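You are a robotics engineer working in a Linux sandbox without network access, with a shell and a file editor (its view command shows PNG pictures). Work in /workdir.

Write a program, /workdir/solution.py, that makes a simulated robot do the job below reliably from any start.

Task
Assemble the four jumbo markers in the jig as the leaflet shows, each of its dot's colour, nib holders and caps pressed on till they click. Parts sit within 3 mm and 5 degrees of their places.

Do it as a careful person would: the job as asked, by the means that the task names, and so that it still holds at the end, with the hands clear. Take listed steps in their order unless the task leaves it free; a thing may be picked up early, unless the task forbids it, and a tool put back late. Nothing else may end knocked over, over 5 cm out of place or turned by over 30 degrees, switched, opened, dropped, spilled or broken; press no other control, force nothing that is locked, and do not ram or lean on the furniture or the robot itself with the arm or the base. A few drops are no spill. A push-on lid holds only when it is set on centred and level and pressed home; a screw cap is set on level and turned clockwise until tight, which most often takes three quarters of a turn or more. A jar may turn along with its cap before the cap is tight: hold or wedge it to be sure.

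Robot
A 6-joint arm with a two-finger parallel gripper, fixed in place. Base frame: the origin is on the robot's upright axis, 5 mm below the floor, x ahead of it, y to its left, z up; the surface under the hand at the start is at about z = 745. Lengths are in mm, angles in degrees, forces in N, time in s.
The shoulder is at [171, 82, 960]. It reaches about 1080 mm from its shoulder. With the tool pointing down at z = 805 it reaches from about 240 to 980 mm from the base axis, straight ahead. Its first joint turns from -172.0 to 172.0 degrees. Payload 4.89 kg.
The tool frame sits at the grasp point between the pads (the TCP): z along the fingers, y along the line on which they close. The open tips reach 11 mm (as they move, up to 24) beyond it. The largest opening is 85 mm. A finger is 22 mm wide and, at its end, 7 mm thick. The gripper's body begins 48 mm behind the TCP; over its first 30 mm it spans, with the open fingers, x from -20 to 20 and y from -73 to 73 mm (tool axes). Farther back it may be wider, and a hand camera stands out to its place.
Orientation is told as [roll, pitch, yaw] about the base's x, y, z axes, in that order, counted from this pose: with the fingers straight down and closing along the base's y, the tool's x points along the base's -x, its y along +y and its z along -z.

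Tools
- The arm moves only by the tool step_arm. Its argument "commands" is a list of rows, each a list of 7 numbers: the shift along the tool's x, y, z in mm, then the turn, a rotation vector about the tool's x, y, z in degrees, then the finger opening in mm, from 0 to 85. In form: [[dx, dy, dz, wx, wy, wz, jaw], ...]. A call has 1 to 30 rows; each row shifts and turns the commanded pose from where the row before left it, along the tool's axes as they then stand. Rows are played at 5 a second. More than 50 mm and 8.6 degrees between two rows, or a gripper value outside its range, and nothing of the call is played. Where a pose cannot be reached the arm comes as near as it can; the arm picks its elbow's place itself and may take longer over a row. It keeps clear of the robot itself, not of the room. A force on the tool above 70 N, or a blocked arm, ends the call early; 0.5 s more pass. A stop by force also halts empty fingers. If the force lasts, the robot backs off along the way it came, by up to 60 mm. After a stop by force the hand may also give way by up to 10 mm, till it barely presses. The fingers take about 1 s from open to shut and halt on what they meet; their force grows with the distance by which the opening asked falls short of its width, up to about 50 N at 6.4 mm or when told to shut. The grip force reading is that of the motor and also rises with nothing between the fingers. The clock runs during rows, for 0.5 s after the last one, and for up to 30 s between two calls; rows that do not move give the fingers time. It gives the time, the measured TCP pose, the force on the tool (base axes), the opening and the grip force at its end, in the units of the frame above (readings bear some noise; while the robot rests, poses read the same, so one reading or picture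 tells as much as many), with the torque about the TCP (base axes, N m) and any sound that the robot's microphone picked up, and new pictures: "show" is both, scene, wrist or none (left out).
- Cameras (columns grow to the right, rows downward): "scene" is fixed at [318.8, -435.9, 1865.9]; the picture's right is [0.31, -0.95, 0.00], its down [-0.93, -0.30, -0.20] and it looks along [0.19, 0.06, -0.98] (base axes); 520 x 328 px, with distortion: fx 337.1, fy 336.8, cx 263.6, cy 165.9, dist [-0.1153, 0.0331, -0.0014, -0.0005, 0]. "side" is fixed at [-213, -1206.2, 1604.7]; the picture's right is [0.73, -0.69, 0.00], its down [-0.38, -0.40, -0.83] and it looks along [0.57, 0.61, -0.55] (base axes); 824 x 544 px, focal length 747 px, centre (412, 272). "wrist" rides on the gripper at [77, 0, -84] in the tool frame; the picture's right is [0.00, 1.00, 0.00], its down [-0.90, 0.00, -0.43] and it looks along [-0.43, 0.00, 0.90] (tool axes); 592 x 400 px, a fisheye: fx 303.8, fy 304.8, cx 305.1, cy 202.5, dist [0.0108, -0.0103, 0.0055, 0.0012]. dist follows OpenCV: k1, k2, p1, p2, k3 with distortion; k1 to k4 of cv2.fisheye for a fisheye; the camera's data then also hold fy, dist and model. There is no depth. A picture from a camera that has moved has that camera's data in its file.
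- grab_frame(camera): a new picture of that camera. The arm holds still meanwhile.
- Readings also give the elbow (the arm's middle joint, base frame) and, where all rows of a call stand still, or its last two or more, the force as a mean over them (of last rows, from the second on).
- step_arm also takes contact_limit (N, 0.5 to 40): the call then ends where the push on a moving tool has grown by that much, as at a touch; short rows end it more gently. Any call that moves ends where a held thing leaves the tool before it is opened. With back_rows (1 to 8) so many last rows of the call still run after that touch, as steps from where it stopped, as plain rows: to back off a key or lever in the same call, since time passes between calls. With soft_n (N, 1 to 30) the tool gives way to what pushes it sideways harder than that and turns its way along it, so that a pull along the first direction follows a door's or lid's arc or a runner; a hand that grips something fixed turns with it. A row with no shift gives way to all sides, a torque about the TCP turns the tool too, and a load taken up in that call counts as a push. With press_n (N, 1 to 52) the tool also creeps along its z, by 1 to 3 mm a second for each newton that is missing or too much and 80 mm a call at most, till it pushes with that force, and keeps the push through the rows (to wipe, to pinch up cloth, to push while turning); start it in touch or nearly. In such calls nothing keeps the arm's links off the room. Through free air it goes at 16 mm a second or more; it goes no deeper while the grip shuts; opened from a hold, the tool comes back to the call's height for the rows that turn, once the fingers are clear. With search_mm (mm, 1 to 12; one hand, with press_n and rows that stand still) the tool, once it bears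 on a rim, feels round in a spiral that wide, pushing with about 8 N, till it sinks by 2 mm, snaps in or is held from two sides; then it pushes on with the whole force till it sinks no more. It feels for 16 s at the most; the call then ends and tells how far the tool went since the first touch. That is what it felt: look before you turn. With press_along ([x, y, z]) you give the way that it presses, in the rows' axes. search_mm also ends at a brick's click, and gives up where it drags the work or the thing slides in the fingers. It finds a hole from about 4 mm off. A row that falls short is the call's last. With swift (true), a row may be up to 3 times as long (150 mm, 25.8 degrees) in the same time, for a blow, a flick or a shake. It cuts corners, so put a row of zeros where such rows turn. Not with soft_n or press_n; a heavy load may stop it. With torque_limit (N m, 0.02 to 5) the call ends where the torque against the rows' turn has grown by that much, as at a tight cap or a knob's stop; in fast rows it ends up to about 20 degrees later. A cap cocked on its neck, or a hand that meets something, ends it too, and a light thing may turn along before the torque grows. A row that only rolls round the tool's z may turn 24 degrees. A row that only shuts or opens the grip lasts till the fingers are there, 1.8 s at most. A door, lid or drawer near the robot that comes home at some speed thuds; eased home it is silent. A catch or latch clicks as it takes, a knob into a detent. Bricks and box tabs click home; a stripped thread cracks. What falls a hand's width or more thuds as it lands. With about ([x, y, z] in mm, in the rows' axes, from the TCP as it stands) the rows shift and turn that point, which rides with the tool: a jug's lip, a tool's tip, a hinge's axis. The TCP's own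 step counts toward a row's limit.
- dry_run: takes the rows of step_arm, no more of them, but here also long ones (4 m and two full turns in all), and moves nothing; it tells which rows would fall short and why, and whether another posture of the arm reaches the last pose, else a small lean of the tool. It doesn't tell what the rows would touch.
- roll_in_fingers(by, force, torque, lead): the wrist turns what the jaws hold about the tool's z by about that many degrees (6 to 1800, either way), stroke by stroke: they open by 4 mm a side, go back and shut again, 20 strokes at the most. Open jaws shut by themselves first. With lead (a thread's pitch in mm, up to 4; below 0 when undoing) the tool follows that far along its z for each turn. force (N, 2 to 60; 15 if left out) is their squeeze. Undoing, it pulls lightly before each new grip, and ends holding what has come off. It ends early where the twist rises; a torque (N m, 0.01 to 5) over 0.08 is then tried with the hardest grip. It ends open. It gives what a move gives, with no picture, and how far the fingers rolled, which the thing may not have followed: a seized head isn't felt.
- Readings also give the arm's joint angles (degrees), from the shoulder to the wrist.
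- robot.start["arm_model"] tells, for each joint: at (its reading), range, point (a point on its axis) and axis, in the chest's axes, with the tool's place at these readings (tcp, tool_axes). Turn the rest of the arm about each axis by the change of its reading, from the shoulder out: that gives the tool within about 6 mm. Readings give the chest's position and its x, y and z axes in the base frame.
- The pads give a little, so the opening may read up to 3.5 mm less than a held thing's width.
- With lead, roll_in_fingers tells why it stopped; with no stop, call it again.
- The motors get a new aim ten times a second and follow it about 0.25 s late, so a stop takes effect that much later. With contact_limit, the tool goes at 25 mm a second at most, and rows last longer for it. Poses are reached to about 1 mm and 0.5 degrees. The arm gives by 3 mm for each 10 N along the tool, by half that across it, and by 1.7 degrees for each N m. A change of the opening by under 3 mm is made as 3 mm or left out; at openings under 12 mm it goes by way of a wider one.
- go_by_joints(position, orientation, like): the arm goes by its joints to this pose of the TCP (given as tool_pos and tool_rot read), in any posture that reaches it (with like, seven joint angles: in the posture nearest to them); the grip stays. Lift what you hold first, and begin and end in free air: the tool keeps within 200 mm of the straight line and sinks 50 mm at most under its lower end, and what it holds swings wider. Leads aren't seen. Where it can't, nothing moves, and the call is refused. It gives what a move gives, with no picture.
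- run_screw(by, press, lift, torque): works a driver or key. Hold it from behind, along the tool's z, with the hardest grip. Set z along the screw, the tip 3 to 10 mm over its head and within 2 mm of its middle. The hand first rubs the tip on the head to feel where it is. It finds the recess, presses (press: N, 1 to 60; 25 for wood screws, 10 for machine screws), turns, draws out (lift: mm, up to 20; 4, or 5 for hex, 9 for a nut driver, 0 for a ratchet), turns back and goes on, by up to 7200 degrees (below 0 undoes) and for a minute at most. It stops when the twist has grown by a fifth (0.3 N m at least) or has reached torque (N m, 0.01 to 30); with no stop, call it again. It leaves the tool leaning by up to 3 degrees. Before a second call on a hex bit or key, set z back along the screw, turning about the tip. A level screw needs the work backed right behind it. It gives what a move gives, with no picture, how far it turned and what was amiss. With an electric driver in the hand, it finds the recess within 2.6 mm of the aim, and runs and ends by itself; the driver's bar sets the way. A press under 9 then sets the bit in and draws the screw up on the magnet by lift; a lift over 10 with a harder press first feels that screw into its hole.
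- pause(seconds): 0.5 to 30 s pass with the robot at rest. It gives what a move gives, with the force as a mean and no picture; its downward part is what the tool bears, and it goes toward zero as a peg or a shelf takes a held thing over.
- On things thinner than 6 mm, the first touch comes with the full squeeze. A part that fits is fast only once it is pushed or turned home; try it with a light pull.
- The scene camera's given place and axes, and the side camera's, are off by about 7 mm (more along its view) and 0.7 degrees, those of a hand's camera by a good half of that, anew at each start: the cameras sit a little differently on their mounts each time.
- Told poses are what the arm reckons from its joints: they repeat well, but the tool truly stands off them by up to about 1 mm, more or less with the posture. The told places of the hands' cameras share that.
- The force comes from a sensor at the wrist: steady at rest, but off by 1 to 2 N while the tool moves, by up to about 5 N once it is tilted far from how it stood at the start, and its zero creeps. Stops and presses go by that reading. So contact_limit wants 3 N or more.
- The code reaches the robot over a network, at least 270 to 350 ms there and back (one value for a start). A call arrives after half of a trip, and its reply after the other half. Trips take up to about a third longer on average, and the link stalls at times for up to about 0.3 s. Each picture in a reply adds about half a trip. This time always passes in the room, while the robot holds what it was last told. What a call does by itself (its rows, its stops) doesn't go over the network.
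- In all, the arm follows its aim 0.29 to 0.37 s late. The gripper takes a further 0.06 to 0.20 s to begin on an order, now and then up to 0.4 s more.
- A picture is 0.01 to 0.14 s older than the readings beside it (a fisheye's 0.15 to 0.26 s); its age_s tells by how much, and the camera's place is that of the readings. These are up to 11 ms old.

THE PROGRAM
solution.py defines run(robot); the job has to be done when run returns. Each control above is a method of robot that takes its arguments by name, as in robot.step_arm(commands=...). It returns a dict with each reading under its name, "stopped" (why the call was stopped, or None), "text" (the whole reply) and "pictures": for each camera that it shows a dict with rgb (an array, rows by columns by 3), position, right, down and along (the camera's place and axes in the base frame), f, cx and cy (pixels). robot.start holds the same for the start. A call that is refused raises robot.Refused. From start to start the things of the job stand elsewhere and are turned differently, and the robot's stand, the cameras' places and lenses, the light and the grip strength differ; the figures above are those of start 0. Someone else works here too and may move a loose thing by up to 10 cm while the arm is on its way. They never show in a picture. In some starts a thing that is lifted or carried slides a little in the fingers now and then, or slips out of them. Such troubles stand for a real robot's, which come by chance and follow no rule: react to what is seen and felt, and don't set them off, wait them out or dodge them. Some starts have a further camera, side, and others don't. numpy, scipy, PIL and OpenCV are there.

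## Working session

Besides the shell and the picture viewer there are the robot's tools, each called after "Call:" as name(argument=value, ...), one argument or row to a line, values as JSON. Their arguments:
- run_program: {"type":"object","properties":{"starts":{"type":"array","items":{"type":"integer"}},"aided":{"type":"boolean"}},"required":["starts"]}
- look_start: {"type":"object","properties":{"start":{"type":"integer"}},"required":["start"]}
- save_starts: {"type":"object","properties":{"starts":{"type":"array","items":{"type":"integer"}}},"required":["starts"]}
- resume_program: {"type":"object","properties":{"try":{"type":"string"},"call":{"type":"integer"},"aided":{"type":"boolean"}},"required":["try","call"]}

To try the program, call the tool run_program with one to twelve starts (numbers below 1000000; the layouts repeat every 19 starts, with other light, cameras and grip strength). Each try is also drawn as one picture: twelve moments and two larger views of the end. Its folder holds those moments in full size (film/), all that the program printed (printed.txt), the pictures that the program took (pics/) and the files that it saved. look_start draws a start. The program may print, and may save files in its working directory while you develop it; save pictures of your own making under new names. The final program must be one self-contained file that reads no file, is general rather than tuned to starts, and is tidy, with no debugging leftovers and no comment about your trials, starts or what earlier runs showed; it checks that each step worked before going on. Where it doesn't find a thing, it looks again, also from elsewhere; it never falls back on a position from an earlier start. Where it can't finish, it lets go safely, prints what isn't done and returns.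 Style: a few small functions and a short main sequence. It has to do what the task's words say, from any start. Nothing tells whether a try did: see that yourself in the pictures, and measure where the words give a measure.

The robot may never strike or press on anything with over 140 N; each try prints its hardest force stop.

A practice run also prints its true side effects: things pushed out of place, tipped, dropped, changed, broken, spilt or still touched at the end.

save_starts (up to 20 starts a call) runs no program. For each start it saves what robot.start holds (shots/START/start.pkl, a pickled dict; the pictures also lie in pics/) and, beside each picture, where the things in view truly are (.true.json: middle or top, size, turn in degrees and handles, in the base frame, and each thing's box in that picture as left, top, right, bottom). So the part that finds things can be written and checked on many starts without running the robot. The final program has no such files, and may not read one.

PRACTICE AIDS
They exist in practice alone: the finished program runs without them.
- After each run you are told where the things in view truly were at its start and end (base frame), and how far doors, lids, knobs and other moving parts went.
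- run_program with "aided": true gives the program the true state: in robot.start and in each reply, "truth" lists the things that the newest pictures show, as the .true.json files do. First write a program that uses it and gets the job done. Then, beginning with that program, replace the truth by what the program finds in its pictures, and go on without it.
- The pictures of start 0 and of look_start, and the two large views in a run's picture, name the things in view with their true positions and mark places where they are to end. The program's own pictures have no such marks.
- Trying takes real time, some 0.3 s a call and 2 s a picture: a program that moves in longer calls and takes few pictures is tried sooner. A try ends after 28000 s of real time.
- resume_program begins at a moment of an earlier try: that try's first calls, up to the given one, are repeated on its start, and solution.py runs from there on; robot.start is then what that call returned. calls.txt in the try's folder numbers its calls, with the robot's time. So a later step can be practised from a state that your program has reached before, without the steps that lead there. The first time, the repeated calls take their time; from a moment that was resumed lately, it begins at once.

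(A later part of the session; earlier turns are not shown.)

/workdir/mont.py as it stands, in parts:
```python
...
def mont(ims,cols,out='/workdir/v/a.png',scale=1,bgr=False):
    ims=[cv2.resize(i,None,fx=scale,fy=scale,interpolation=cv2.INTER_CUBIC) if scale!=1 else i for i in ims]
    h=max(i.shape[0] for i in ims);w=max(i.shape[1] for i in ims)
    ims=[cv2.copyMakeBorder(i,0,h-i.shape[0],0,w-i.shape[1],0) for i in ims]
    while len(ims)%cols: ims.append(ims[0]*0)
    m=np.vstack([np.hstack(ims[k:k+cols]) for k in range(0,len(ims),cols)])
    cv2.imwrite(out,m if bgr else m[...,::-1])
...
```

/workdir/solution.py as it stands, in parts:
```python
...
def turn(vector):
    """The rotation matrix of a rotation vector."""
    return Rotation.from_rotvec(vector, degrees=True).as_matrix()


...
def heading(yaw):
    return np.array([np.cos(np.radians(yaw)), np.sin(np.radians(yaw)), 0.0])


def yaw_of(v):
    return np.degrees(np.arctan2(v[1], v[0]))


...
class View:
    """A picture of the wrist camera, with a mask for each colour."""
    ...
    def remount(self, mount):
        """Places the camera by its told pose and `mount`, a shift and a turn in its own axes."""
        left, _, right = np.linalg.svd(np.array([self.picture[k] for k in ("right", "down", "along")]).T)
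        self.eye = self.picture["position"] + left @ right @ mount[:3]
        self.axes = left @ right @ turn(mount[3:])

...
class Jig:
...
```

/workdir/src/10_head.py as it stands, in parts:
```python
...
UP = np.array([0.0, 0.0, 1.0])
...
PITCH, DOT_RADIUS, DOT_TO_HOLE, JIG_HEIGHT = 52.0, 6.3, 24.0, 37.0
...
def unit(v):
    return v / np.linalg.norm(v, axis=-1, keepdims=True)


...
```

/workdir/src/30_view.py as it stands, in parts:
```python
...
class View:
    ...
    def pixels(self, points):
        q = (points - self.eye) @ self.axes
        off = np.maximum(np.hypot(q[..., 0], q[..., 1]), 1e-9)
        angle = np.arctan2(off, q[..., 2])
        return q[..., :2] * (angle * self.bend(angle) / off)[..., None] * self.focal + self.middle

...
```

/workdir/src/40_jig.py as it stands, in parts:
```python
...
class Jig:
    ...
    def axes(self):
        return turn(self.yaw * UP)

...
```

```bash
cd /workdir && cat src/10_head.py src/20_arm.py
```

```text
"""Assembles four jumbo markers in the jig: barrels, ink cores, nib holders, caps.

Lengths are in mm and angles in degrees, in the robot's base frame unless said otherwise.
"""
import itertools
from dataclasses import dataclass, replace

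import cv2
import numpy as np
from scipy.optimize import least_squares
from scipy.spatial.transform import Rotation

COLOURS = ("black", "blue", "red", "green")
UP = np.array([0.0, 0.0, 1.0])
TOOL_DOWN = np.diag([-1.0, 1.0, -1.0])
ROUGH_TABLE_Z = 742.0

# The kit's measures at scale 1; the scale of the kit at hand comes from the pitch of the jig's dots.
PITCH, DOT_RADIUS, DOT_TO_HOLE, JIG_HEIGHT = 52.0, 6.3, 24.0, 37.0


class Trouble(Exception):
    """A step did not work out."""


# ---------------------------------------------------------------- geometry

def unit(v):
    return v / np.linalg.norm(v, axis=-1, keepdims=True)


def turn(vector):
    """The rotation matrix of a rotation vector."""
    return Rotation.from_rotvec(vector, degrees=True).as_matrix()


def turn_of(matrix):
    """The rotation vector of a rotation matrix."""
    return Rotation.from_matrix(matrix).as_rotvec(degrees=True)


def heading(yaw):
    return np.array([np.cos(np.radians(yaw)), np.sin(np.radians(yaw)), 0.0])


def yaw_of(v):
    return np.degrees(np.arctan2(v[1], v[0]))


def wrap(angle):
    return (angle + 180.0) % 360.0 - 180.0


def angle_between(a, b):
    return np.degrees(np.arccos(np.clip(a @ b, -1.0, 1.0)))


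def pointing(yaw, pitch=0.0, roll=0.0):
    """The tool's axes when it points down, faces `yaw`, and is pitched forward and rolled from there."""
    return turn(yaw * UP) @ turn([0, -pitch, 0]) @ turn([roll, 0, 0]) @ TOOL_DOWN


def across(axis):
    """Two unit vectors at right angles to `axis`; the first is level."""
    first = np.cross(UP, axis)
    first = unit(first) if first @ first > 1e-8 else heading(0)
    return first, np.cross(axis, first)


# ---------------------------------------------------------------- the arm

SHOULDER = np.array([60.0, 0.0, 960.0])
UPPER_ARM, FOREARM, WRIST_OFFSET, WRIST_LINK, HAND_LENGTH = 425.0, 392.0, 134.0, 100.0, 242.0


def posture(p, R):
    """For tool poses (n x 3, n x 3 x 3): whether the arm takes them with ease, and its wrist's points."""
    x, z = R[..., 0], R[..., 2]
    wrist = p - HAND_LENGTH * z - SHOULDER
    span = np.maximum(np.hypot(wrist[:, 0], wrist[:, 1]), WRIST_OFFSET)
    base = np.arctan2(wrist[:, 1], wrist[:, 0]) - np.arcsin(WRIST_OFFSET / span)
    out = np.stack([np.cos(base), np.sin(base), 0 * base], -1)
    left = np.cross(UP, out)
    link = unit(np.cross(z, left) + 1e-9)
    inner = wrist - WRIST_LINK * link
    reach, rise = (inner * out).sum(-1), inner[:, 2]
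    bend = np.arccos(np.clip((reach ** 2 + rise ** 2 - UPPER_ARM ** 2 - FOREARM ** 2)
                             / (2 * UPPER_ARM * FOREARM), -1, 1))
    lift = np.arctan2(reach, rise) - np.arctan2(FOREARM * np.sin(bend), UPPER_ARM + FOREARM * np.cos(bend))
    pitch = lift + bend + np.arctan2(link[:, 2], (link * out).sum(-1))
    roll = np.arctan2((np.cross(x, link) * z).sum(-1), -(link * x).sum(-1))
    easy = ((bend > np.radians(16)) & (bend < np.radians(150)) & (reach > 170) & (np.abs(base) < np.radians(160))
            & (pitch < np.radians(255)) & (pitch > np.radians(-50)) & (np.abs((z * left).sum(-1)) < 0.92)
            & (np.abs(roll) < np.radians(168)) & (z[:, 2] < -0.3) & (np.hypot(p[:, 0], p[:, 1]) > 300))
    joints = np.stack([wrist, wrist + 20 * link, inner + 25 * left, inner - 60 * left, inner - 140 * left], 1)
    return easy, joints + SHOULDER


def swing_and_twist(p, R):
    """Splits the tool's axes into a lean and a yaw, the yaw counted so that the last joint never wraps."""
    axis = np.cross(-UP, R[:, 2])
    swing = axis / max(np.linalg.norm(axis), 1e-9) * angle_between(-UP, R[:, 2])
    wrist = p - HAND_LENGTH * R[:, 2] - SHOULDER
    base = yaw_of(wrist) - np.degrees(np.arcsin(min(1.0, WRIST_OFFSET / np.hypot(*wrist[:2]))))
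    return swing, base + wrap(yaw_of(-(turn(-swing) @ R)[:, 0]) - base)


def poses_between(start, end, step=45.0):
    """Poses from `start` (left out) to `end`, a row apart; long ways curve round the robot."""
    (p0, R0), (p1, R1) = start, end
    (swing0, twist0), (swing1, twist1) = swing_and_twist(p0, R0), swing_and_twist(p1, R1)
    polar0, polar1 = (np.array([np.hypot(*p[:2]), np.arctan2(p[1], p[0]), p[2]]) for p in (p0, p1))
    length = np.linalg.norm((polar1 - polar0) * [1, max(polar0[0], polar1[0]), 1])
    turning = np.linalg.norm(swing1 - swing0), abs(twist1 - twist0)
    lean = np.sin(np.radians(max(np.linalg.norm(swing0), np.linalg.norm(swing1)) / 2))
    count = int(max(length / step, (np.hypot(*turning) + lean * turning[0]) / 8.0)) + 1
    t = np.linspace(0, 1, count + 1)[1:, None]
    if length > 200:
        r, a, z = (polar0 + t * (polar1 - polar0)).T
        p = np.stack([r * np.cos(a), r * np.sin(a), z], -1)
    else:
        p = p0 + t * (p1 - p0)
    return p, turn(swing0 + t * (swing1 - swing0)) @ turn((twist0 + t * (twist1 - twist0)) * UP) @ TOOL_DOWN


class Arm:
    """Moves the tool through poses of the base frame and keeps the last readings."""

    def __init__(self, robot):
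        self.robot, self.jaw, self.sounds = robot, 85.0, ""
        self.read(robot.start)
        self.aim = self.pose

    def read(self, reply):
        self.pose = (np.array(reply["tool_pos"], float),
                     Rotation.from_euler("xyz", reply["tool_rot"], degrees=True).as_matrix() @ TOOL_DOWN)
        self.force, self.opening = np.array(reply["wrist_force"], float), reply["opening"]
        self.stopped = reply["stopped"]
        self.sounds += str(reply.get("heard", ""))

    def play(self, rows, aim, **options):
        """One call; `aim` is the pose that its rows lead to."""
        self.read(self.robot.step_arm(commands=np.asarray(rows, float).tolist(), **options))
        shift, twist = self.pose[0] - aim[0], turn_of(self.pose[1] @ aim[1].T)
        astray = np.linalg.norm(shift) > 3 or np.linalg.norm(twist) > 2
        share = 1.0 if self.stopped or astray else 0.25
        self.aim = aim[0] + share * shift, turn(share * twist) @ aim[1]
        return not self.stopped and not astray

    def move(self, *waypoints, step=45.0, **options):
        """Goes through the waypoints; tells whether the last one was reached."""
        legs = [poses_between(a, b, step) for a, b in zip((self.aim,) + waypoints, waypoints)]
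        path = [pose for leg in legs for pose in zip(*leg)]
        for first in range(0, len(path), 30):
            part = path[first:first + 30]
            rows = [[*(R0.T @ (p1 - p0)), *turn_of(R0.T @ R1), self.jaw]
                    for (p0, R0), (p1, R1) in zip([self.aim] + part, part)]
            if not self.play(rows, part[-1], **options):
                return False
        return True

    def shift(self, by, **options):
        return self.move((self.aim[0] + by, self.aim[1]), **options)

    def wait(self, rows=1, **options):
        self.play([[0, 0, 0, 0, 0, 0, self.jaw]] * rows, self.aim, **options)

    def grip(self, opening):
        self.jaw = float(np.clip(opening, 0, 85))
        self.wait()
```

```bash
cd /workdir && cat src/30_view.py src/40_jig.py collect.py; cat mont.py pk.py tr.py t1.py
```

```text
# ---------------------------------------------------------------- pictures

CAMERA = np.array([77.0, 0.0, -84.0])
CAMERA_AXIS = np.array([-0.43, 0.0, 0.90])


class View:
    """A picture of the wrist camera, with a mask for each colour."""

    def __init__(self, picture, pose, opening):
        self.picture, self.tool, self.opening = picture, pose, opening
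        self.focal = np.array([picture["f"], picture["fy"]])
        self.middle = np.array([picture["cx"], picture["cy"]])
        self.remount(np.zeros(6))
        self.find_colours()

    def remount(self, mount):
        """Places the camera by its told pose and `mount`, a shift and a turn in its own axes."""
        left, _, right = np.linalg.svd(np.array([self.picture[k] for k in ("right", "down", "along")]).T)
        self.eye = self.picture["position"] + left @ right @ mount[:3]
        self.axes = left @ right @ turn(mount[3:])

    def bend(self, angle):
        k, a2 = self.picture["dist"], angle * angle
        return 1 + a2 * (k[0] + a2 * (k[1] + a2 * (k[2] + a2 * k[3])))

    def pixels(self, points):
        q = (points - self.eye) @ self.axes
        off = np.maximum(np.hypot(q[..., 0], q[..., 1]), 1e-9)
        angle = np.arctan2(off, q[..., 2])
        return q[..., :2] * (angle * self.bend(angle) / off)[..., None] * self.focal + self.middle

    def rays(self, pixels):
        m = (pixels - self.middle) / self.focal
        angle = off = np.maximum(np.linalg.norm(m, axis=-1, keepdims=True), 1e-9)
        for _ in range(3):
            angle = off / self.bend(angle)
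        return np.concatenate([m * np.sin(angle) / off, np.cos(angle)], -1) @ self.axes.T

    def on_level(self, pixels, z):
        rays = self.rays(pixels)
        return self.eye + rays * (z - self.eye[2]) / np.minimum(rays[..., 2:], -1e-3)

    def find_colours(self):
        rgb = cv2.GaussianBlur(self.picture["rgb"].astype(np.float32), (0, 0), 0.6)
        grey = np.median(rgb[20:240:4, 100:-100:4].reshape(-1, 3), 0)
        self.rgb = rgb = rgb * (grey.mean() / grey).astype(np.float32)
        self.masks = {}
        for colour, k in (("red", 0), ("green", 1), ("blue", 2)):
            lead = rgb[..., k] - np.maximum(rgb[..., k - 1], rgb[..., k - 2])
            self.masks[colour] = lead > 0.16 * rgb[..., k] + 0.03 * grey.mean()
        self.light = rgb.mean(-1)
        around = cv2.medianBlur(self.light[::4, ::4].clip(0, 255).astype(np.uint8), 31)
        around = cv2.resize(around, self.light.shape[::-1]).astype(np.float32)
        self.around = np.maximum(around, 0.7 * grey.mean())
        coloured = np.any(list(self.masks.values()), 0)
        self.masks["black"] = (rgb.max(-1) < 0.6 * self.around) & ~coloured

    def blobs(self, colour, least=12):
        """The pixels (n x 2) of each patch of that colour."""
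        count, labels, stats, _ = cv2.connectedComponentsWithStats(self.masks[colour].astype(np.uint8))
        for label in range(1, count):
            x, y, width, height, area = stats[label]
            if least <= area < 20000:
                yield np.argwhere(labels[y:y + height, x:x + width] == label)[:, ::-1] + [float(x), float(y)]


# ---------------------------------------------------------------- the jig and the camera's true mount

@dataclass
class Jig:
    middle: np.ndarray      # of the row of dots
    yaw: float              # from the dots toward the holes
    scale: float
    order: tuple            # the dots' colours from right to left

    @property
    def axes(self):
        return turn(self.yaw * UP)

    @property
    def table(self):
        return self.middle[2] - JIG_HEIGHT * self.scale

    def dot(self, colour):
        return self.middle + heading(self.yaw + 90) * (self.order.index(colour) - 1.5) * PITCH * self.scale

    def hole(self, colour):
        return self.dot(colour) + heading(self.yaw) * DOT_TO_HOLE * self.scale


def round_spots(view, colour, z):
    """Pixel and place of each patch that could be a dot of that colour lying at height z."""
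    spots = []
    for pixels in view.blobs(colour, least=6):
        points = view.on_level(pixels, z)
        small, large = 2 * np.sqrt(np.linalg.eigvalsh(np.cov(points[:, :2].T)).clip(0))
        inside = pixels.min() > 0 and np.all(pixels.max(0) < np.array(view.light.shape[::-1]) - 1)
        if inside and 0.45 * DOT_RADIUS < small and large < min(1.4 * DOT_RADIUS, 1.25 * small + 0.5):
            spots.append((pixels.mean(0), points.mean(0)))
    return spots


def spot_jig(view):
    """The jig, if the picture shows four dots of the four colours evenly spaced in a row."""
    spots = [[place for _, place in round_spots(view, colour, ROUGH_TABLE_Z + JIG_HEIGHT)] for colour in COLOURS]
    best, least = None, 2.5
    for places in map(np.array, itertools.product(*spots)):
        middle = places.mean(0)
        if np.abs(places - middle).max() > 2 * PITCH:
            continue
        along = np.linalg.svd(places - middle)[2][0]
        along *= np.sign(np.cross(middle, along)[2])
        ranks = np.argsort((places - middle) @ along)
        steps = np.arange(4) - 1.5
        pitch = steps @ (places[ranks] @ along) / (steps @ steps)
        error = np.abs(places[ranks] - middle - pitch * steps[:, None] * along).max()
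        if error < least and 0.85 < pitch / PITCH < 1.2:
            best, least = Jig(middle, yaw_of(along) - 90, pitch / PITCH, tuple(COLOURS[k] for k in ranks)), error
    return best


def fit_mount(views, jig):
    """The camera's mount and the jig that explain the dots in all pictures best."""
    def jig_of(x):
        return replace(jig, middle=x[6:9], yaw=x[9], scale=x[10] / PITCH)

    def misfit(x):
        for view in views:
            view.remount(x[:6])
        guess = jig_of(x)
        return np.concatenate([view.pixels(guess.dot(colour)) - pixel for view, colour, pixel in seen]
                              + [x[:3] / 20, x[3:6] / 2])

    x = np.r_[np.zeros(6), jig.middle, jig.yaw, jig.scale * PITCH]
    for reach in (20.0, 6.0, 3.0):
        guess = jig_of(x)
        seen = [(view, colour, pixel) for view in views for colour in COLOURS
                for pixel, place in round_spots(view, colour, guess.middle[2])
                if np.linalg.norm(place - guess.dot(colour)) < reach]
        if len(seen) < 2 * len(views):
            raise Trouble("the jig's dots were seen too seldom")
        x = least_squares(misfit, x, loss="soft_l1" if reach > 10 else "cauchy", f_scale=0.4).x
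    if np.median(np.abs(misfit(x))) > 0.6:
        raise Trouble("the pictures of the jig disagree")
    return x[:6], jig_of(x)

def run(robot):
    import pickle,sys
    sys.stdout=open('log.txt','w',buffering=1)
    arm=Arm(robot); data=[]
    def view(tag):
        rep=robot.grab_frame(camera='wrist'); data.append((tag,rep['pictures']['wrist'],arm.pose,arm.opening,rep['truth'])); return View(rep['pictures']['wrist'],arm.pose,arm.opening)
    def look(target,R,dist):
        p=target-R@(CAMERA+dist*unit(np.array([-.27,0,.96])))
        if not posture(p[None],R[None])[0][0]: return False
        ok=arm.move((p,R)); arm.wait(); 
        if not ok: print('short',arm.stopped,p,arm.pose[0])
        return True
    jig=None
    for az in (-20,20,-60,60):
        arm.move((560*heading(az)+1000*UP,pointing(az,15))); jig=spot_jig(view('search'))
        if jig: break
    print(az,jig); V=[]
    for yaw,pitch,roll,d in [(0,0,0,300),(90,0,0,260),(0,0,25,270),(0,25,0,300),(0,0,-25,270),(-90,0,0,260),(0,-20,0,260),(0,0,0,230)]:
        if look(jig.middle,pointing(jig.yaw+yaw,pitch,roll),d): V.append(view('cal'))
    mount,jig=fit_mount(V,jig); print(mount.round(2),jig,jig.table)
    arm.shift(200*UP)
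    for v,u in [(-80,0),(-80,260),(-80,520),(200,480),(200,240),(200,0),(200,-240),(200,-480),(-80,-520),(-80,-260)]:
        T=jig.middle+jig.axes@[v,u,-37]
        for pitch in ((15,30,45) if v>0 else (-10,0,15,30,45)):
            if look(T,pointing(yaw_of(T),pitch),440 if v>0 else 400): view('survey'); break
    truth={(t['name'],tuple(t['centre'])):t for d in data for t in d[4]}
    for t in sorted(truth.values(),key=lambda t:yaw_of(t['centre'])):
        T=np.array(t['centre']); q=(T-jig.middle)@jig.axes
        if t['name'][0]=='i' and int(t['centre'][1])%2: continue
        for pitch in ((20,35) if q[0]>100 else (0,20,35)):
            if look(T,pointing(yaw_of(T),pitch),235): view('near'); break
    pickle.dump((data,mount,(jig.middle,jig.yaw,jig.scale,jig.order),{k:v for k,v in robot.start.items()}),open('data.pkl','wb'))
import sys,cv2,numpy as np
def mont(ims,cols,out='/workdir/v/a.png',scale=1,bgr=False):
    ims=[cv2.resize(i,None,fx=scale,fy=scale,interpolation=cv2.INTER_CUBIC) if scale!=1 else i for i in ims]
    h=max(i.shape[0] for i in ims);w=max(i.shape[1] for i in ims)
    ims=[cv2.copyMakeBorder(i,0,h-i.shape[0],0,w-i.shape[1],0) for i in ims]
    while len(ims)%cols: ims.append(ims[0]*0)
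    m=np.vstack([np.hstack(ims[k:k+cols]) for k in range(0,len(ims),cols)])
    cv2.imwrite(out,m if bgr else m[...,::-1])
if __name__=='__main__':
    mont([cv2.imread(f) for f in sys.argv[3:]],int(sys.argv[1]),scale=float(sys.argv[2]),bgr=True)
import sys,pickle
from mont import mont
d=sys.argv[1]
mont([list(pickle.load(open(f'{d}/{n}.pkl','rb'))['rep']['pictures'].values())[0]['rgb'] for n in sys.argv[3:]],int(sys.argv[2]))
import json,glob
def truth(i):
    out={}
    for f in glob.glob(f'/workdir/shots/{i}/pics/*.true.json'):
        for t in json.load(open(f))['things']:
            out[(t['name'],tuple(t['centre']))]=t
    return sorted(out.values(),key=lambda t:t['name'])
from solution import *
import pickle
from mont import mont
def show(v):
    o=np.full(v.rgb.shape,200,np.uint8)
    for c,col in zip(COLOURS,[(0,0,0),(0,0,255),(255,0,0),(0,180,0)]): o[v.masks[c]]=col
    return o
if __name__=='__main__':
    L=[]
    for i in range(39):
        if i==23: continue
        p=pickle.load(open(f'shots/{i}/start.pkl','rb'))['pictures']['wrist']; g=np.median(p['rgb'][20:240:4,100:-100:4].reshape(-1,3),0); L.append((g.mean(),i,p,g))
    L.sort(key=lambda t:t[0]); print([(i,g.astype(int).tolist()) for _,i,_,g in L[::3]])
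    ims=[]
    for k in (0,1,-1): ims+= [L[k][2]['rgb']]
    ims+=[show(View(L[k][2],None,85)) for k in (0,1,-1)]
    mont(ims,3)
```

```bash
cd /workdir && cat > ld.py <<'E'
from solution import *
import pickle
def load(n):
    data,mount,j,start=pickle.load(open(f'/workdir/runs/010_start{n}/data.pkl','rb'))
    jig=Jig(*j); V=[]
    for tag,pic,pose,op,tr in data:
        v=View(pic,pose,op); v.remount(mount); v.tag=tag; v.truth=tr; V.append(v)
    truth={(t['name'],tuple(t['centre'])):t for v in V for t in v.truth}
    return V,jig,list(truth.values())
E
python -c "
from ld import *
from mont import mont
V,jig,T=load(19)
print([v.tag for v in V]); print(jig)
for t in T: print(t)
mont([v.picture['rgb'] for v in V if v.tag=='survey'][:9],3)
"
```

```text
['search', 'cal', 'cal', 'cal', 'cal', 'cal', 'cal', 'cal', 'cal', 'survey', 'survey', 'survey', 'survey', 'survey', 'survey', 'survey', 'survey', 'survey', 'survey', 'near', 'near', 'near', 'near', 'near', 'near', 'near', 'near', 'near', 'near', 'near', 'near', 'near', 'near', 'near']
Jig(middle=array([ 571.45582665, -324.49626866,  782.58077019]), yaw=np.float64(-3.459152145926201), scale=np.float64(1.0168984078791115), order=('green', 'red', 'blue', 'black'))
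{'name': 'marker barrel', 'centre': [547.0, -110.0, 788.0], 'size': [25.0, 25.0, 85.0], 'yaw': -58.0, 'tilt': 0, 'foot_top_z': [745.0, 830.0]}
{'name': 'ink core', 'centre': [604.0, 16.0, 796.0], 'size': [15.0, 14.0, 92.0], 'yaw': -94.0, 'tilt': 0, 'foot_top_z': [750.0, 841.0]}
{'name': 'marker barrel', 'centre': [745.0, 65.0, 788.0], 'size': [25.0, 25.0, 85.0], 'yaw': -145.0, 'tilt': 0, 'foot_top_z': [745.0, 830.0]}
{'name': 'ink core', 'centre': [598.0, -90.0, 796.0], 'size': [15.0, 14.0, 92.0], 'yaw': -94.0, 'tilt': 0, 'foot_top_z': [750.0, 841.0]}
{'name': 'marker barrel', 'centre': [734.0, -345.0, 788.0], 'size': [25.0, 25.0, 85.0], 'yaw': -70.0, 'tilt': 0, 'foot_top_z': [745.0, 830.0]}
{'name': 'ink core', 'centre': [608.0, 68.0, 796.0], 'size': [15.0, 14.0, 92.0], 'yaw': -94.0, 'tilt': 0, 'foot_top_z': [750.0, 841.0]}
{'name': 'marker barrel', 'centre': [722.0, -91.0, 788.0], 'size': [25.0, 25.0, 85.0], 'yaw': 163.0, 'tilt': 0, 'foot_top_z': [745.0, 830.0]}
{'name': 'ink core', 'centre': [601.0, -37.0, 796.0], 'size': [15.0, 14.0, 92.0], 'yaw': -94.0, 'tilt': 0, 'foot_top_z': [750.0, 841.0]}
{'name': 'nib holder', 'centre': [768.0, -710.0, 757.0], 'size': [25.0, 25.0, 51.0], 'yaw': 48.0, 'tilt': 90, 'foot_top_z': [745.0, 770.0]}
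{'name': 'jumbo cap', 'centre': [437.0, -457.0, 757.0], 'size': [24.0, 24.0, 38.0], 'yaw': -101.0, 'tilt': 90, 'foot_top_z': [745.0, 769.0]}
{'name': 'nib holder', 'centre': [531.0, -418.0, 757.0], 'size': [25.0, 25.0, 51.0], 'yaw': -115.0, 'tilt': 90, 'foot_top_z': [745.0, 770.0]}
{'name': 'jumbo cap', 'centre': [427.0, -592.0, 757.0], 'size': [24.0, 24.0, 38.0], 'yaw': 20.0, 'tilt': 90, 'foot_top_z': [745.0, 769.0]}
{'name': 'nib holder', 'centre': [684.0, -600.0, 757.0], 'size': [25.0, 25.0, 51.0], 'yaw': -121.0, 'tilt': 90, 'foot_top_z': [745.0, 770.0]}
{'name': 'jumbo cap', 'centre': [624.0, -788.0, 757.0], 'size': [24.0, 24.0, 38.0], 'yaw': 158.0, 'tilt': 90, 'foot_top_z': [745.0, 769.0]}
{'name': 'nib holder', 'centre': [492.0, -318.0, 757.0], 'size': [25.0, 25.0, 51.0], 'yaw': -107.0, 'tilt': 90, 'foot_top_z': [745.0, 770.0]}
{'name': 'jumbo cap', 'centre': [439.0, -339.0, 757.0], 'size': [24.0, 24.0, 38.0], 'yaw': -3.0, 'tilt': 90, 'foot_top_z': [745.0, 769.0]}
```

View /workdir/v/a.png

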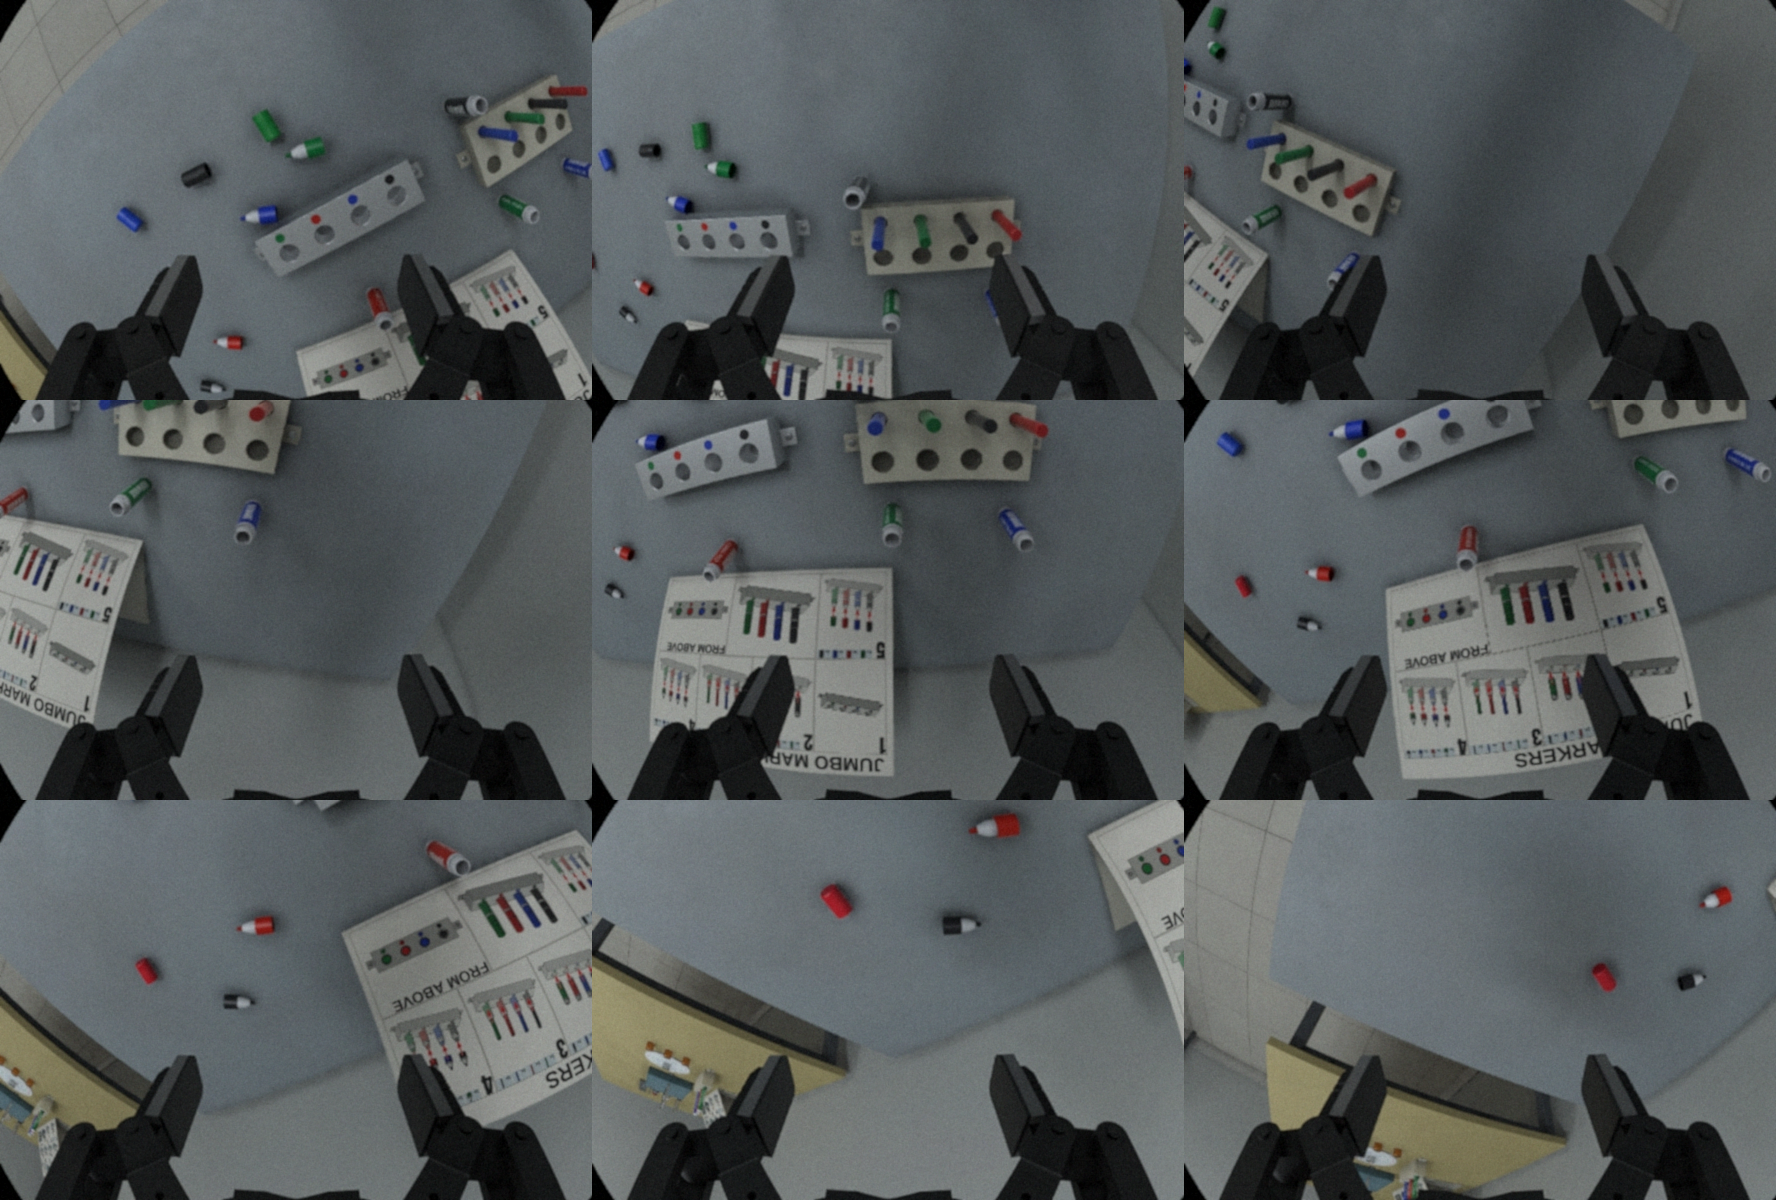

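```bash
cd /workdir && python -c "
from ld import *
from mont import mont
ims=[]
for n in (11,15,33):
    V,jig,T=load(n); print(jig,len(T))
    S=[v.picture['rgb'] for v in V if v.tag=='survey']; ims+=[S[0],S[4],S[5]]
mont(ims,3)
"
```

```text
Jig(middle=array([ 604.36350231, -335.09231429,  771.26005856]), yaw=np.float64(-43.607484009191445), scale=np.float64(1.081115627622051), order=('green', 'red', 'blue', 'black')) 16
Jig(middle=array([ 568.11936977, -264.40375903,  787.35296604]), yaw=np.float64(1.6571170819778807), scale=np.float64(1.0217900924117462), order=('green', 'red', 'blue', 'black')) 16
Jig(middle=array([ 636.2673468, -226.112714 ,  774.9872365]), yaw=np.float64(-4.577248104469384), scale=np.float64(1.0069855105451806), order=('green', 'red', 'blue', 'black')) 16
```

View /workdir/v/a.png

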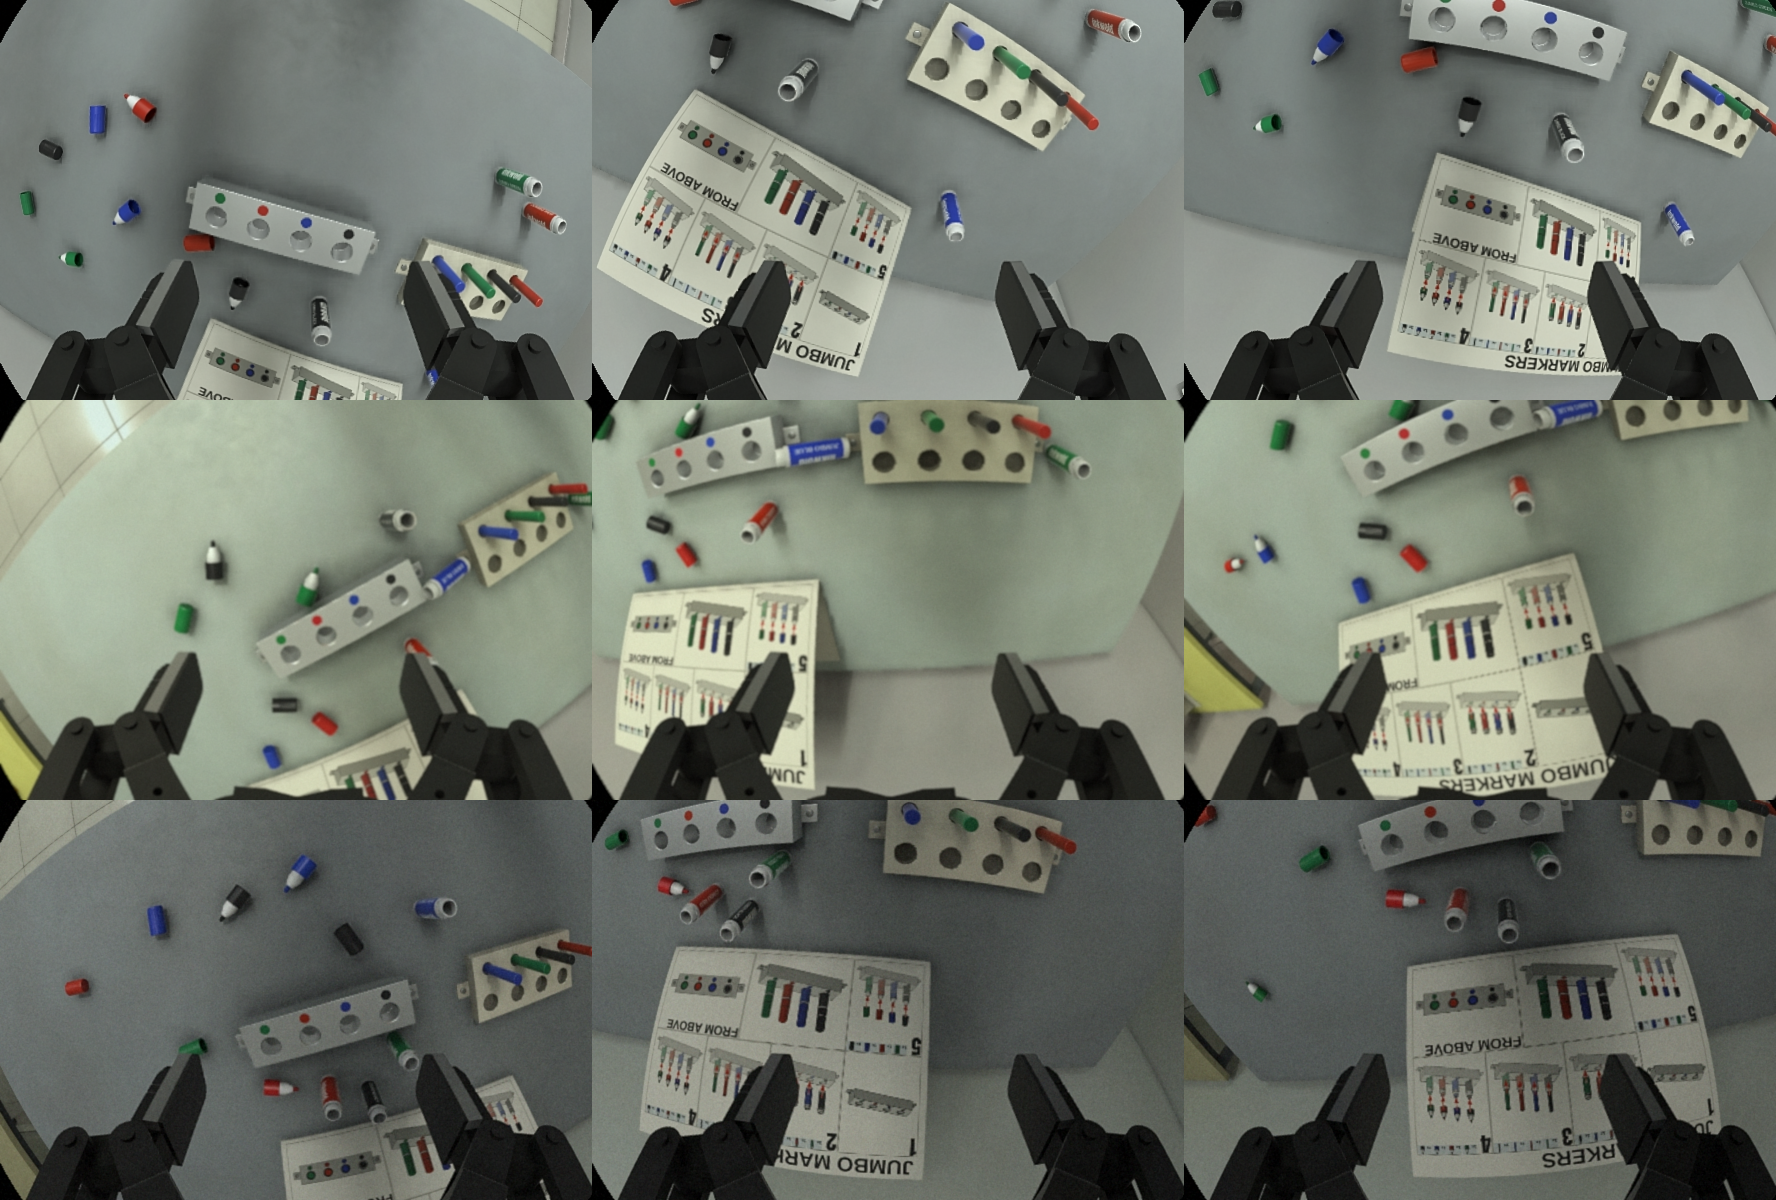

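```bash
cd /workdir && cat > o1.py <<'E'
from ld import *
from mont import mont
def ortho(V,jig,z=0,res=2.0,U=(-600,600),W=(-300,400)):
    u,w=np.meshgrid(np.arange(U[1],U[0],-res),np.arange(W[1],W[0],-res))
    P=jig.middle+np.stack([w,u,0*u+z-JIG_HEIGHT*jig.scale],-1)@jig.axes.T
    L=[]
    for v in V:
        px=v.pixels(P).astype(np.float32)
        im=cv2.remap(v.rgb/np.median(v.light[20:240,100:-100])*110,px[...,0],px[...,1],cv2.INTER_LINEAR)
        bad=(px[...,0]<30)|(px[...,0]>575)|(px[...,1]<0)|(px[...,1]>399)|((px[...,1]>245)&((np.abs(px[...,0]-303)>85)|(px[...,1]>385)))
        im[bad]=np.nan; L.append(im)
    return np.array(L)
if __name__=='__main__':
    import warnings; warnings.simplefilter('ignore')
    ims=[]
    for n in (19,11,15,33):
        V,jig,T=load(n)
        m=np.nan_to_num(np.nanmedian(ortho([v for v in V if v.tag in('survey','cal')],jig,res=1.5),0)).clip(0,255).astype(np.uint8)
        for w in range(-300,400,100): cv2.line(m,(0,int((400-w)/1.5)),(15,int((400-w)/1.5)),(255,255,0)); cv2.putText(m,str(w),(15,int((400-w)/1.5)),0,.4,(255,255,0))
        for u in range(-500,600,100): cv2.line(m,(int((600-u)/1.5),0),(int((600-u)/1.5),15),(255,255,0)); cv2.putText(m,str(u),(int((600-u)/1.5),25),0,.4,(255,255,0))
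        ims.append(m)
    mont(ims,2)
E
python o1.py
```

```text
(no output)
```

View /workdir/v/a.png

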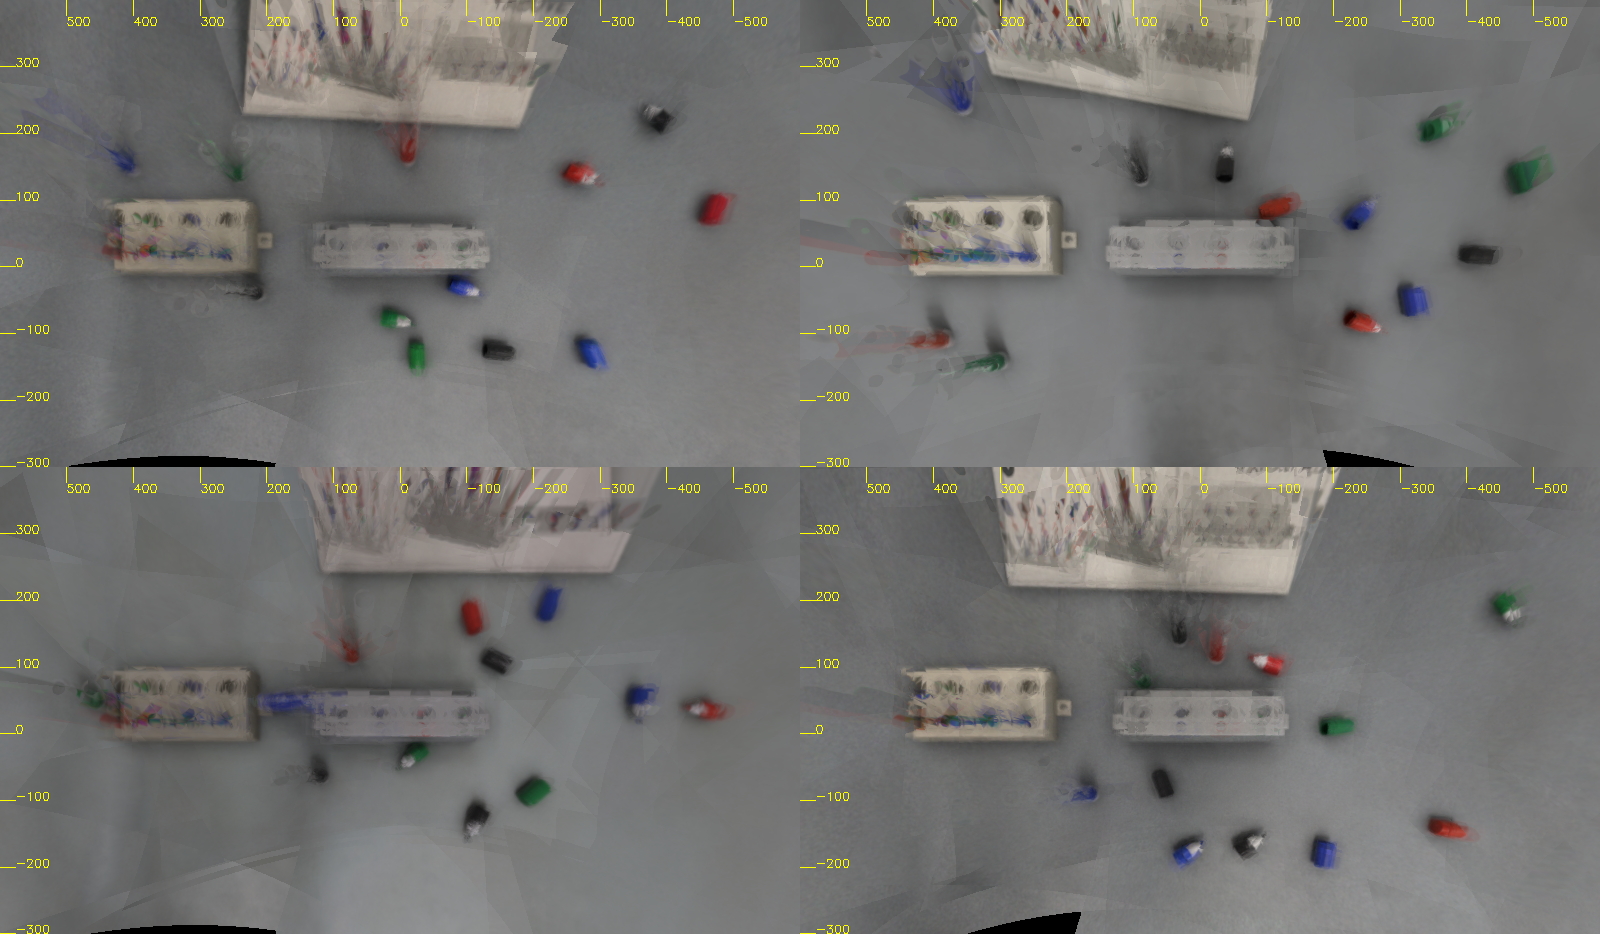

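```bash
cd /workdir && cat > o2.py <<'E'
from ld import *
from tr import truth
from mont import mont
import warnings; warnings.simplefilter('ignore')
ims=[]
for n,(l,r) in zip((19,11,15,33),[((233,234),(208,-178)),((290,315),(221,-70)),((242,117),(243,-318)),((222,288),(210,-130))]):
    V,jig,T=load(n)
    print(n,round(jig.scale,3),np.round([((np.array(t['centre'])-jig.middle)@jig.axes)[:2] for t in T if t['name'][0]=='i']).tolist())
    L,R=[jig.middle+jig.axes@[*q,-JIG_HEIGHT*jig.scale] for q in (l,r)]
    e=unit(R-L); back=np.cross(UP,e)
    S=[v for v in V if v.tag in('survey','cal','near')]
    best=None
    for lean in range(10,40,2):
        up=UP*np.cos(np.radians(lean))+back*np.sin(np.radians(lean))
        a,b=np.meshgrid(np.arange(-40,480,1.5),np.arange(380,-20,-1.5))
        P=L+a[...,None]*e+b[...,None]*up; A=[]
        for v in S:
            px=v.pixels(P).astype(np.float32)
            im=cv2.remap(v.rgb/np.median(v.light[20:240,100:-100])*110,px[...,0],px[...,1],cv2.INTER_LINEAR)
            im[(px[...,0]<30)|(px[...,0]>575)|(px[...,1]<0)|(px[...,1]>399)|((px[...,1]>245)&((np.abs(px[...,0]-303)>85)|(px[...,1]>385)))]=np.nan; A.append(im)
        m=np.nanmedian(A,0); sc=np.nanmean(np.abs(np.diff(m[80:240,40:280],axis=0)))
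        if best is None or sc>best[0]: best=sc,lean,m
    print(' lean',best[1],'width',np.linalg.norm(R-L)); m=np.nan_to_num(best[2]).clip(0,255).astype(np.uint8)
    for b in range(0,380,50): cv2.putText(m,'-'+str(b),(0,int((380-b)/1.5)+4),0,.4,(255,255,0))
    ims.append(m)
mont(ims,4)
E
python o2.py
```

```text
19 1.017 [[12.0, 342.0], [12.0, 236.0], [13.0, 394.0], [12.0, 289.0]]
 lean 28 width 412.75779823039073
11 1.081 [[9.0, 343.0], [10.0, 232.0], [10.0, 399.0], [10.0, 287.0]]
 lean 18 width 391.1342480530183
15 1.022 [[11.0, 341.0], [11.0, 235.0], [10.0, 394.0], [10.0, 288.0]]
 lean 10 width 435.0011494237688
33 1.007 [[11.0, 341.0], [11.0, 237.0], [10.0, 393.0], [11.0, 289.0]]
 lean 28 width 418.1722133284324
```

View /workdir/v/a.png

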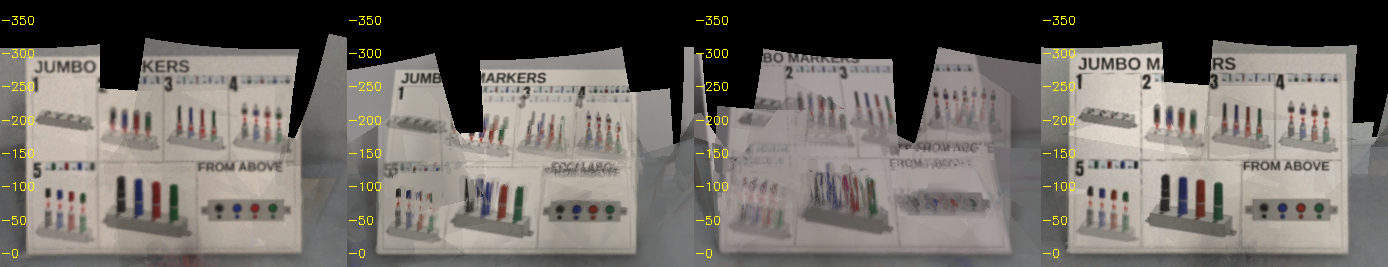

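```bash
cd /workdir && cat > o3.py <<'E'
from solution import *
from tr import truth
from mont import mont
import pickle
ims=[]; LAY={}
for n in range(19):
    T={}
    for i in (n,n+19,n+38):
        if i<39 and i!=23:
            for t in truth(i):
                if not any(k[0]==t['name'] and np.hypot(k[1]-t['centre'][0],k[2]-t['centre'][1])<15 for k in T): T[(t['name'],*t['centre'][:2])]=t
    T=list(T.values())
    C=np.array([t['centre'] for t in T if t['name'][0]=='i']); 
    if len(C)<4: print(n,'cores',len(C),len(T)); continue
    c=C.mean(0); e=np.linalg.svd((C-c)*[1,1,0])[2][0]; e*=np.sign(np.cross(c,e)[2]); s=np.ptp(C@e)/156
    yaw=yaw_of(e)-90; A=turn(yaw*UP); mid=c-A@[11,315,0]
    print(n,len(T),'s %.3f yaw %.0f jig r %.0f az %.0f'%(s,yaw,np.hypot(*mid[:2]),yaw_of(mid)),'sizes',sorted({(t['name'][0],t['size'][2]) for t in T}), 'rmax %.0f rmin %.0f'%(max(np.hypot(*t['centre'][:2]) for t in T),min(np.hypot(*t['centre'][:2]) for t in T)))
    LAY[n]=(mid,yaw,s,T)
    im=np.full((200,390,3),230,np.uint8); f=lambda q:(int((560-q[1])/3),int((350-q[0])/3))
    cv2.rectangle(im,f((-11*s,-109*s)),f((48*s,109*s)),(120,120,120),-1); cv2.rectangle(im,f((11-18*s,315-109*s)),f((11+72*s,315+109*s)),(200,170,120),-1)
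    for t in T:
        q=(np.array(t['centre'])-mid)@A; d=heading(t['yaw']-yaw)*t['size'][2]/2*(t['tilt']>20)
        col={'m':(0,0,0),'i':(0,150,0),'n':(255,0,0),'j':(0,0,255)}[t['name'][0]]
        cv2.line(im,f(q-d*.6),f(q+d*.6),col,7); cv2.line(im,f(q),f(q+d*1.3),col,2)
    b=(-mid)@A; cv2.arrowedLine(im,f((0,0)),f(unit(b[:2])*150),(0,160,160),1)
    cv2.putText(im,str(n),(3,14),0,.5,(0,0,0)); cv2.rectangle(im,(0,0),(389,199),(0,0,0)); ims.append(im)
pickle.dump(LAY,open('lay.pk','wb'))
mont(ims,4)
E
python o3.py
```

```text
0 16 s 1.015 yaw -4 jig r 658 az -30 sizes [('i', 92.0), ('j', 38.0), ('m', 85.0), ('n', 51.0)] rmax 1047 rmin 555
1 16 s 1.024 yaw 45 jig r 635 az 52 sizes [('i', 92.0), ('j', 38.0), ('m', 86.0), ('n', 51.0)] rmax 899 rmin 555
2 16 s 1.042 yaw -5 jig r 617 az 4 sizes [('i', 94.0), ('j', 39.0), ('m', 87.0), ('n', 52.0)] rmax 925 rmin 482
3 16 s 1.060 yaw 4 jig r 639 az -12 sizes [('i', 96.0), ('j', 40.0), ('m', 89.0), ('n', 53.0)] rmax 807 rmin 486
4 16 s 1.002 yaw -4 jig r 636 az -31 sizes [('i', 90.0), ('j', 37.0), ('m', 84.0), ('n', 50.0)] rmax 813 rmin 538
5 16 s 1.023 yaw -5 jig r 641 az -30 sizes [('i', 92.0), ('j', 38.0), ('m', 85.0), ('n', 51.0)] rmax 857 rmin 531
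6 16 s 1.079 yaw -43 jig r 758 az -19 sizes [('i', 97.0), ('j', 40.0), ('m', 90.0), ('n', 54.0)] rmax 1003 rmin 592
7 16 s 1.045 yaw -2 jig r 650 az -17 sizes [('i', 94.0), ('j', 39.0), ('m', 87.0), ('n', 52.0)] rmax 940 rmin 519
8 16 s 1.011 yaw -5 jig r 709 az -20 sizes [('i', 91.0), ('j', 37.0), ('m', 84.0), ('n', 50.0)] rmax 920 rmin 521
9 16 s 1.039 yaw -39 jig r 682 az -59 sizes [('i', 93.0), ('j', 38.0), ('m', 87.0), ('n', 52.0)] rmax 1008 rmin 554
10 16 s 1.001 yaw 3 jig r 670 az -13 sizes [('i', 90.0), ('j', 37.0), ('m', 84.0), ('n', 50.0)] rmax 846 rmin 469
11 16 s 1.074 yaw -44 jig r 690 az -29 sizes [('i', 97.0), ('j', 40.0), ('m', 90.0), ('n', 54.0)] rmax 1052 rmin 586
12 16 s 1.026 yaw -1 jig r 637 az -17 sizes [('i', 93.0), ('j', 38.0), ('m', 86.0), ('n', 52.0)] rmax 876 rmin 506
13 16 s 1.041 yaw 52 jig r 683 az 27 sizes [('i', 94.0), ('j', 39.0), ('m', 87.0), ('n', 52.0)] rmax 904 rmin 560
14 16 s 1.003 yaw -4 jig r 676 az -20 sizes [('i', 91.0), ('j', 37.0), ('m', 84.0), ('n', 50.0)] rmax 1042 rmin 509
15 16 s 1.020 yaw 2 jig r 627 az -25 sizes [('i', 92.0), ('j', 38.0), ('m', 86.0), ('n', 51.0)] rmax 935 rmin 523
16 16 s 1.001 yaw 7 jig r 637 az -5 sizes [('i', 90.0), ('j', 37.0), ('m', 84.0), ('n', 50.0)] rmax 996 rmin 550
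17 16 s 1.027 yaw -52 jig r 692 az -65 sizes [('i', 92.0), ('j', 38.0), ('m', 86.0), ('n', 51.0)] rmax 898 rmin 456
18 16 s 1.046 yaw -2 jig r 574 az -19 sizes [('i', 94.0), ('j', 39.0), ('m', 87.0), ('n', 52.0)] rmax 877 rmin 458
```

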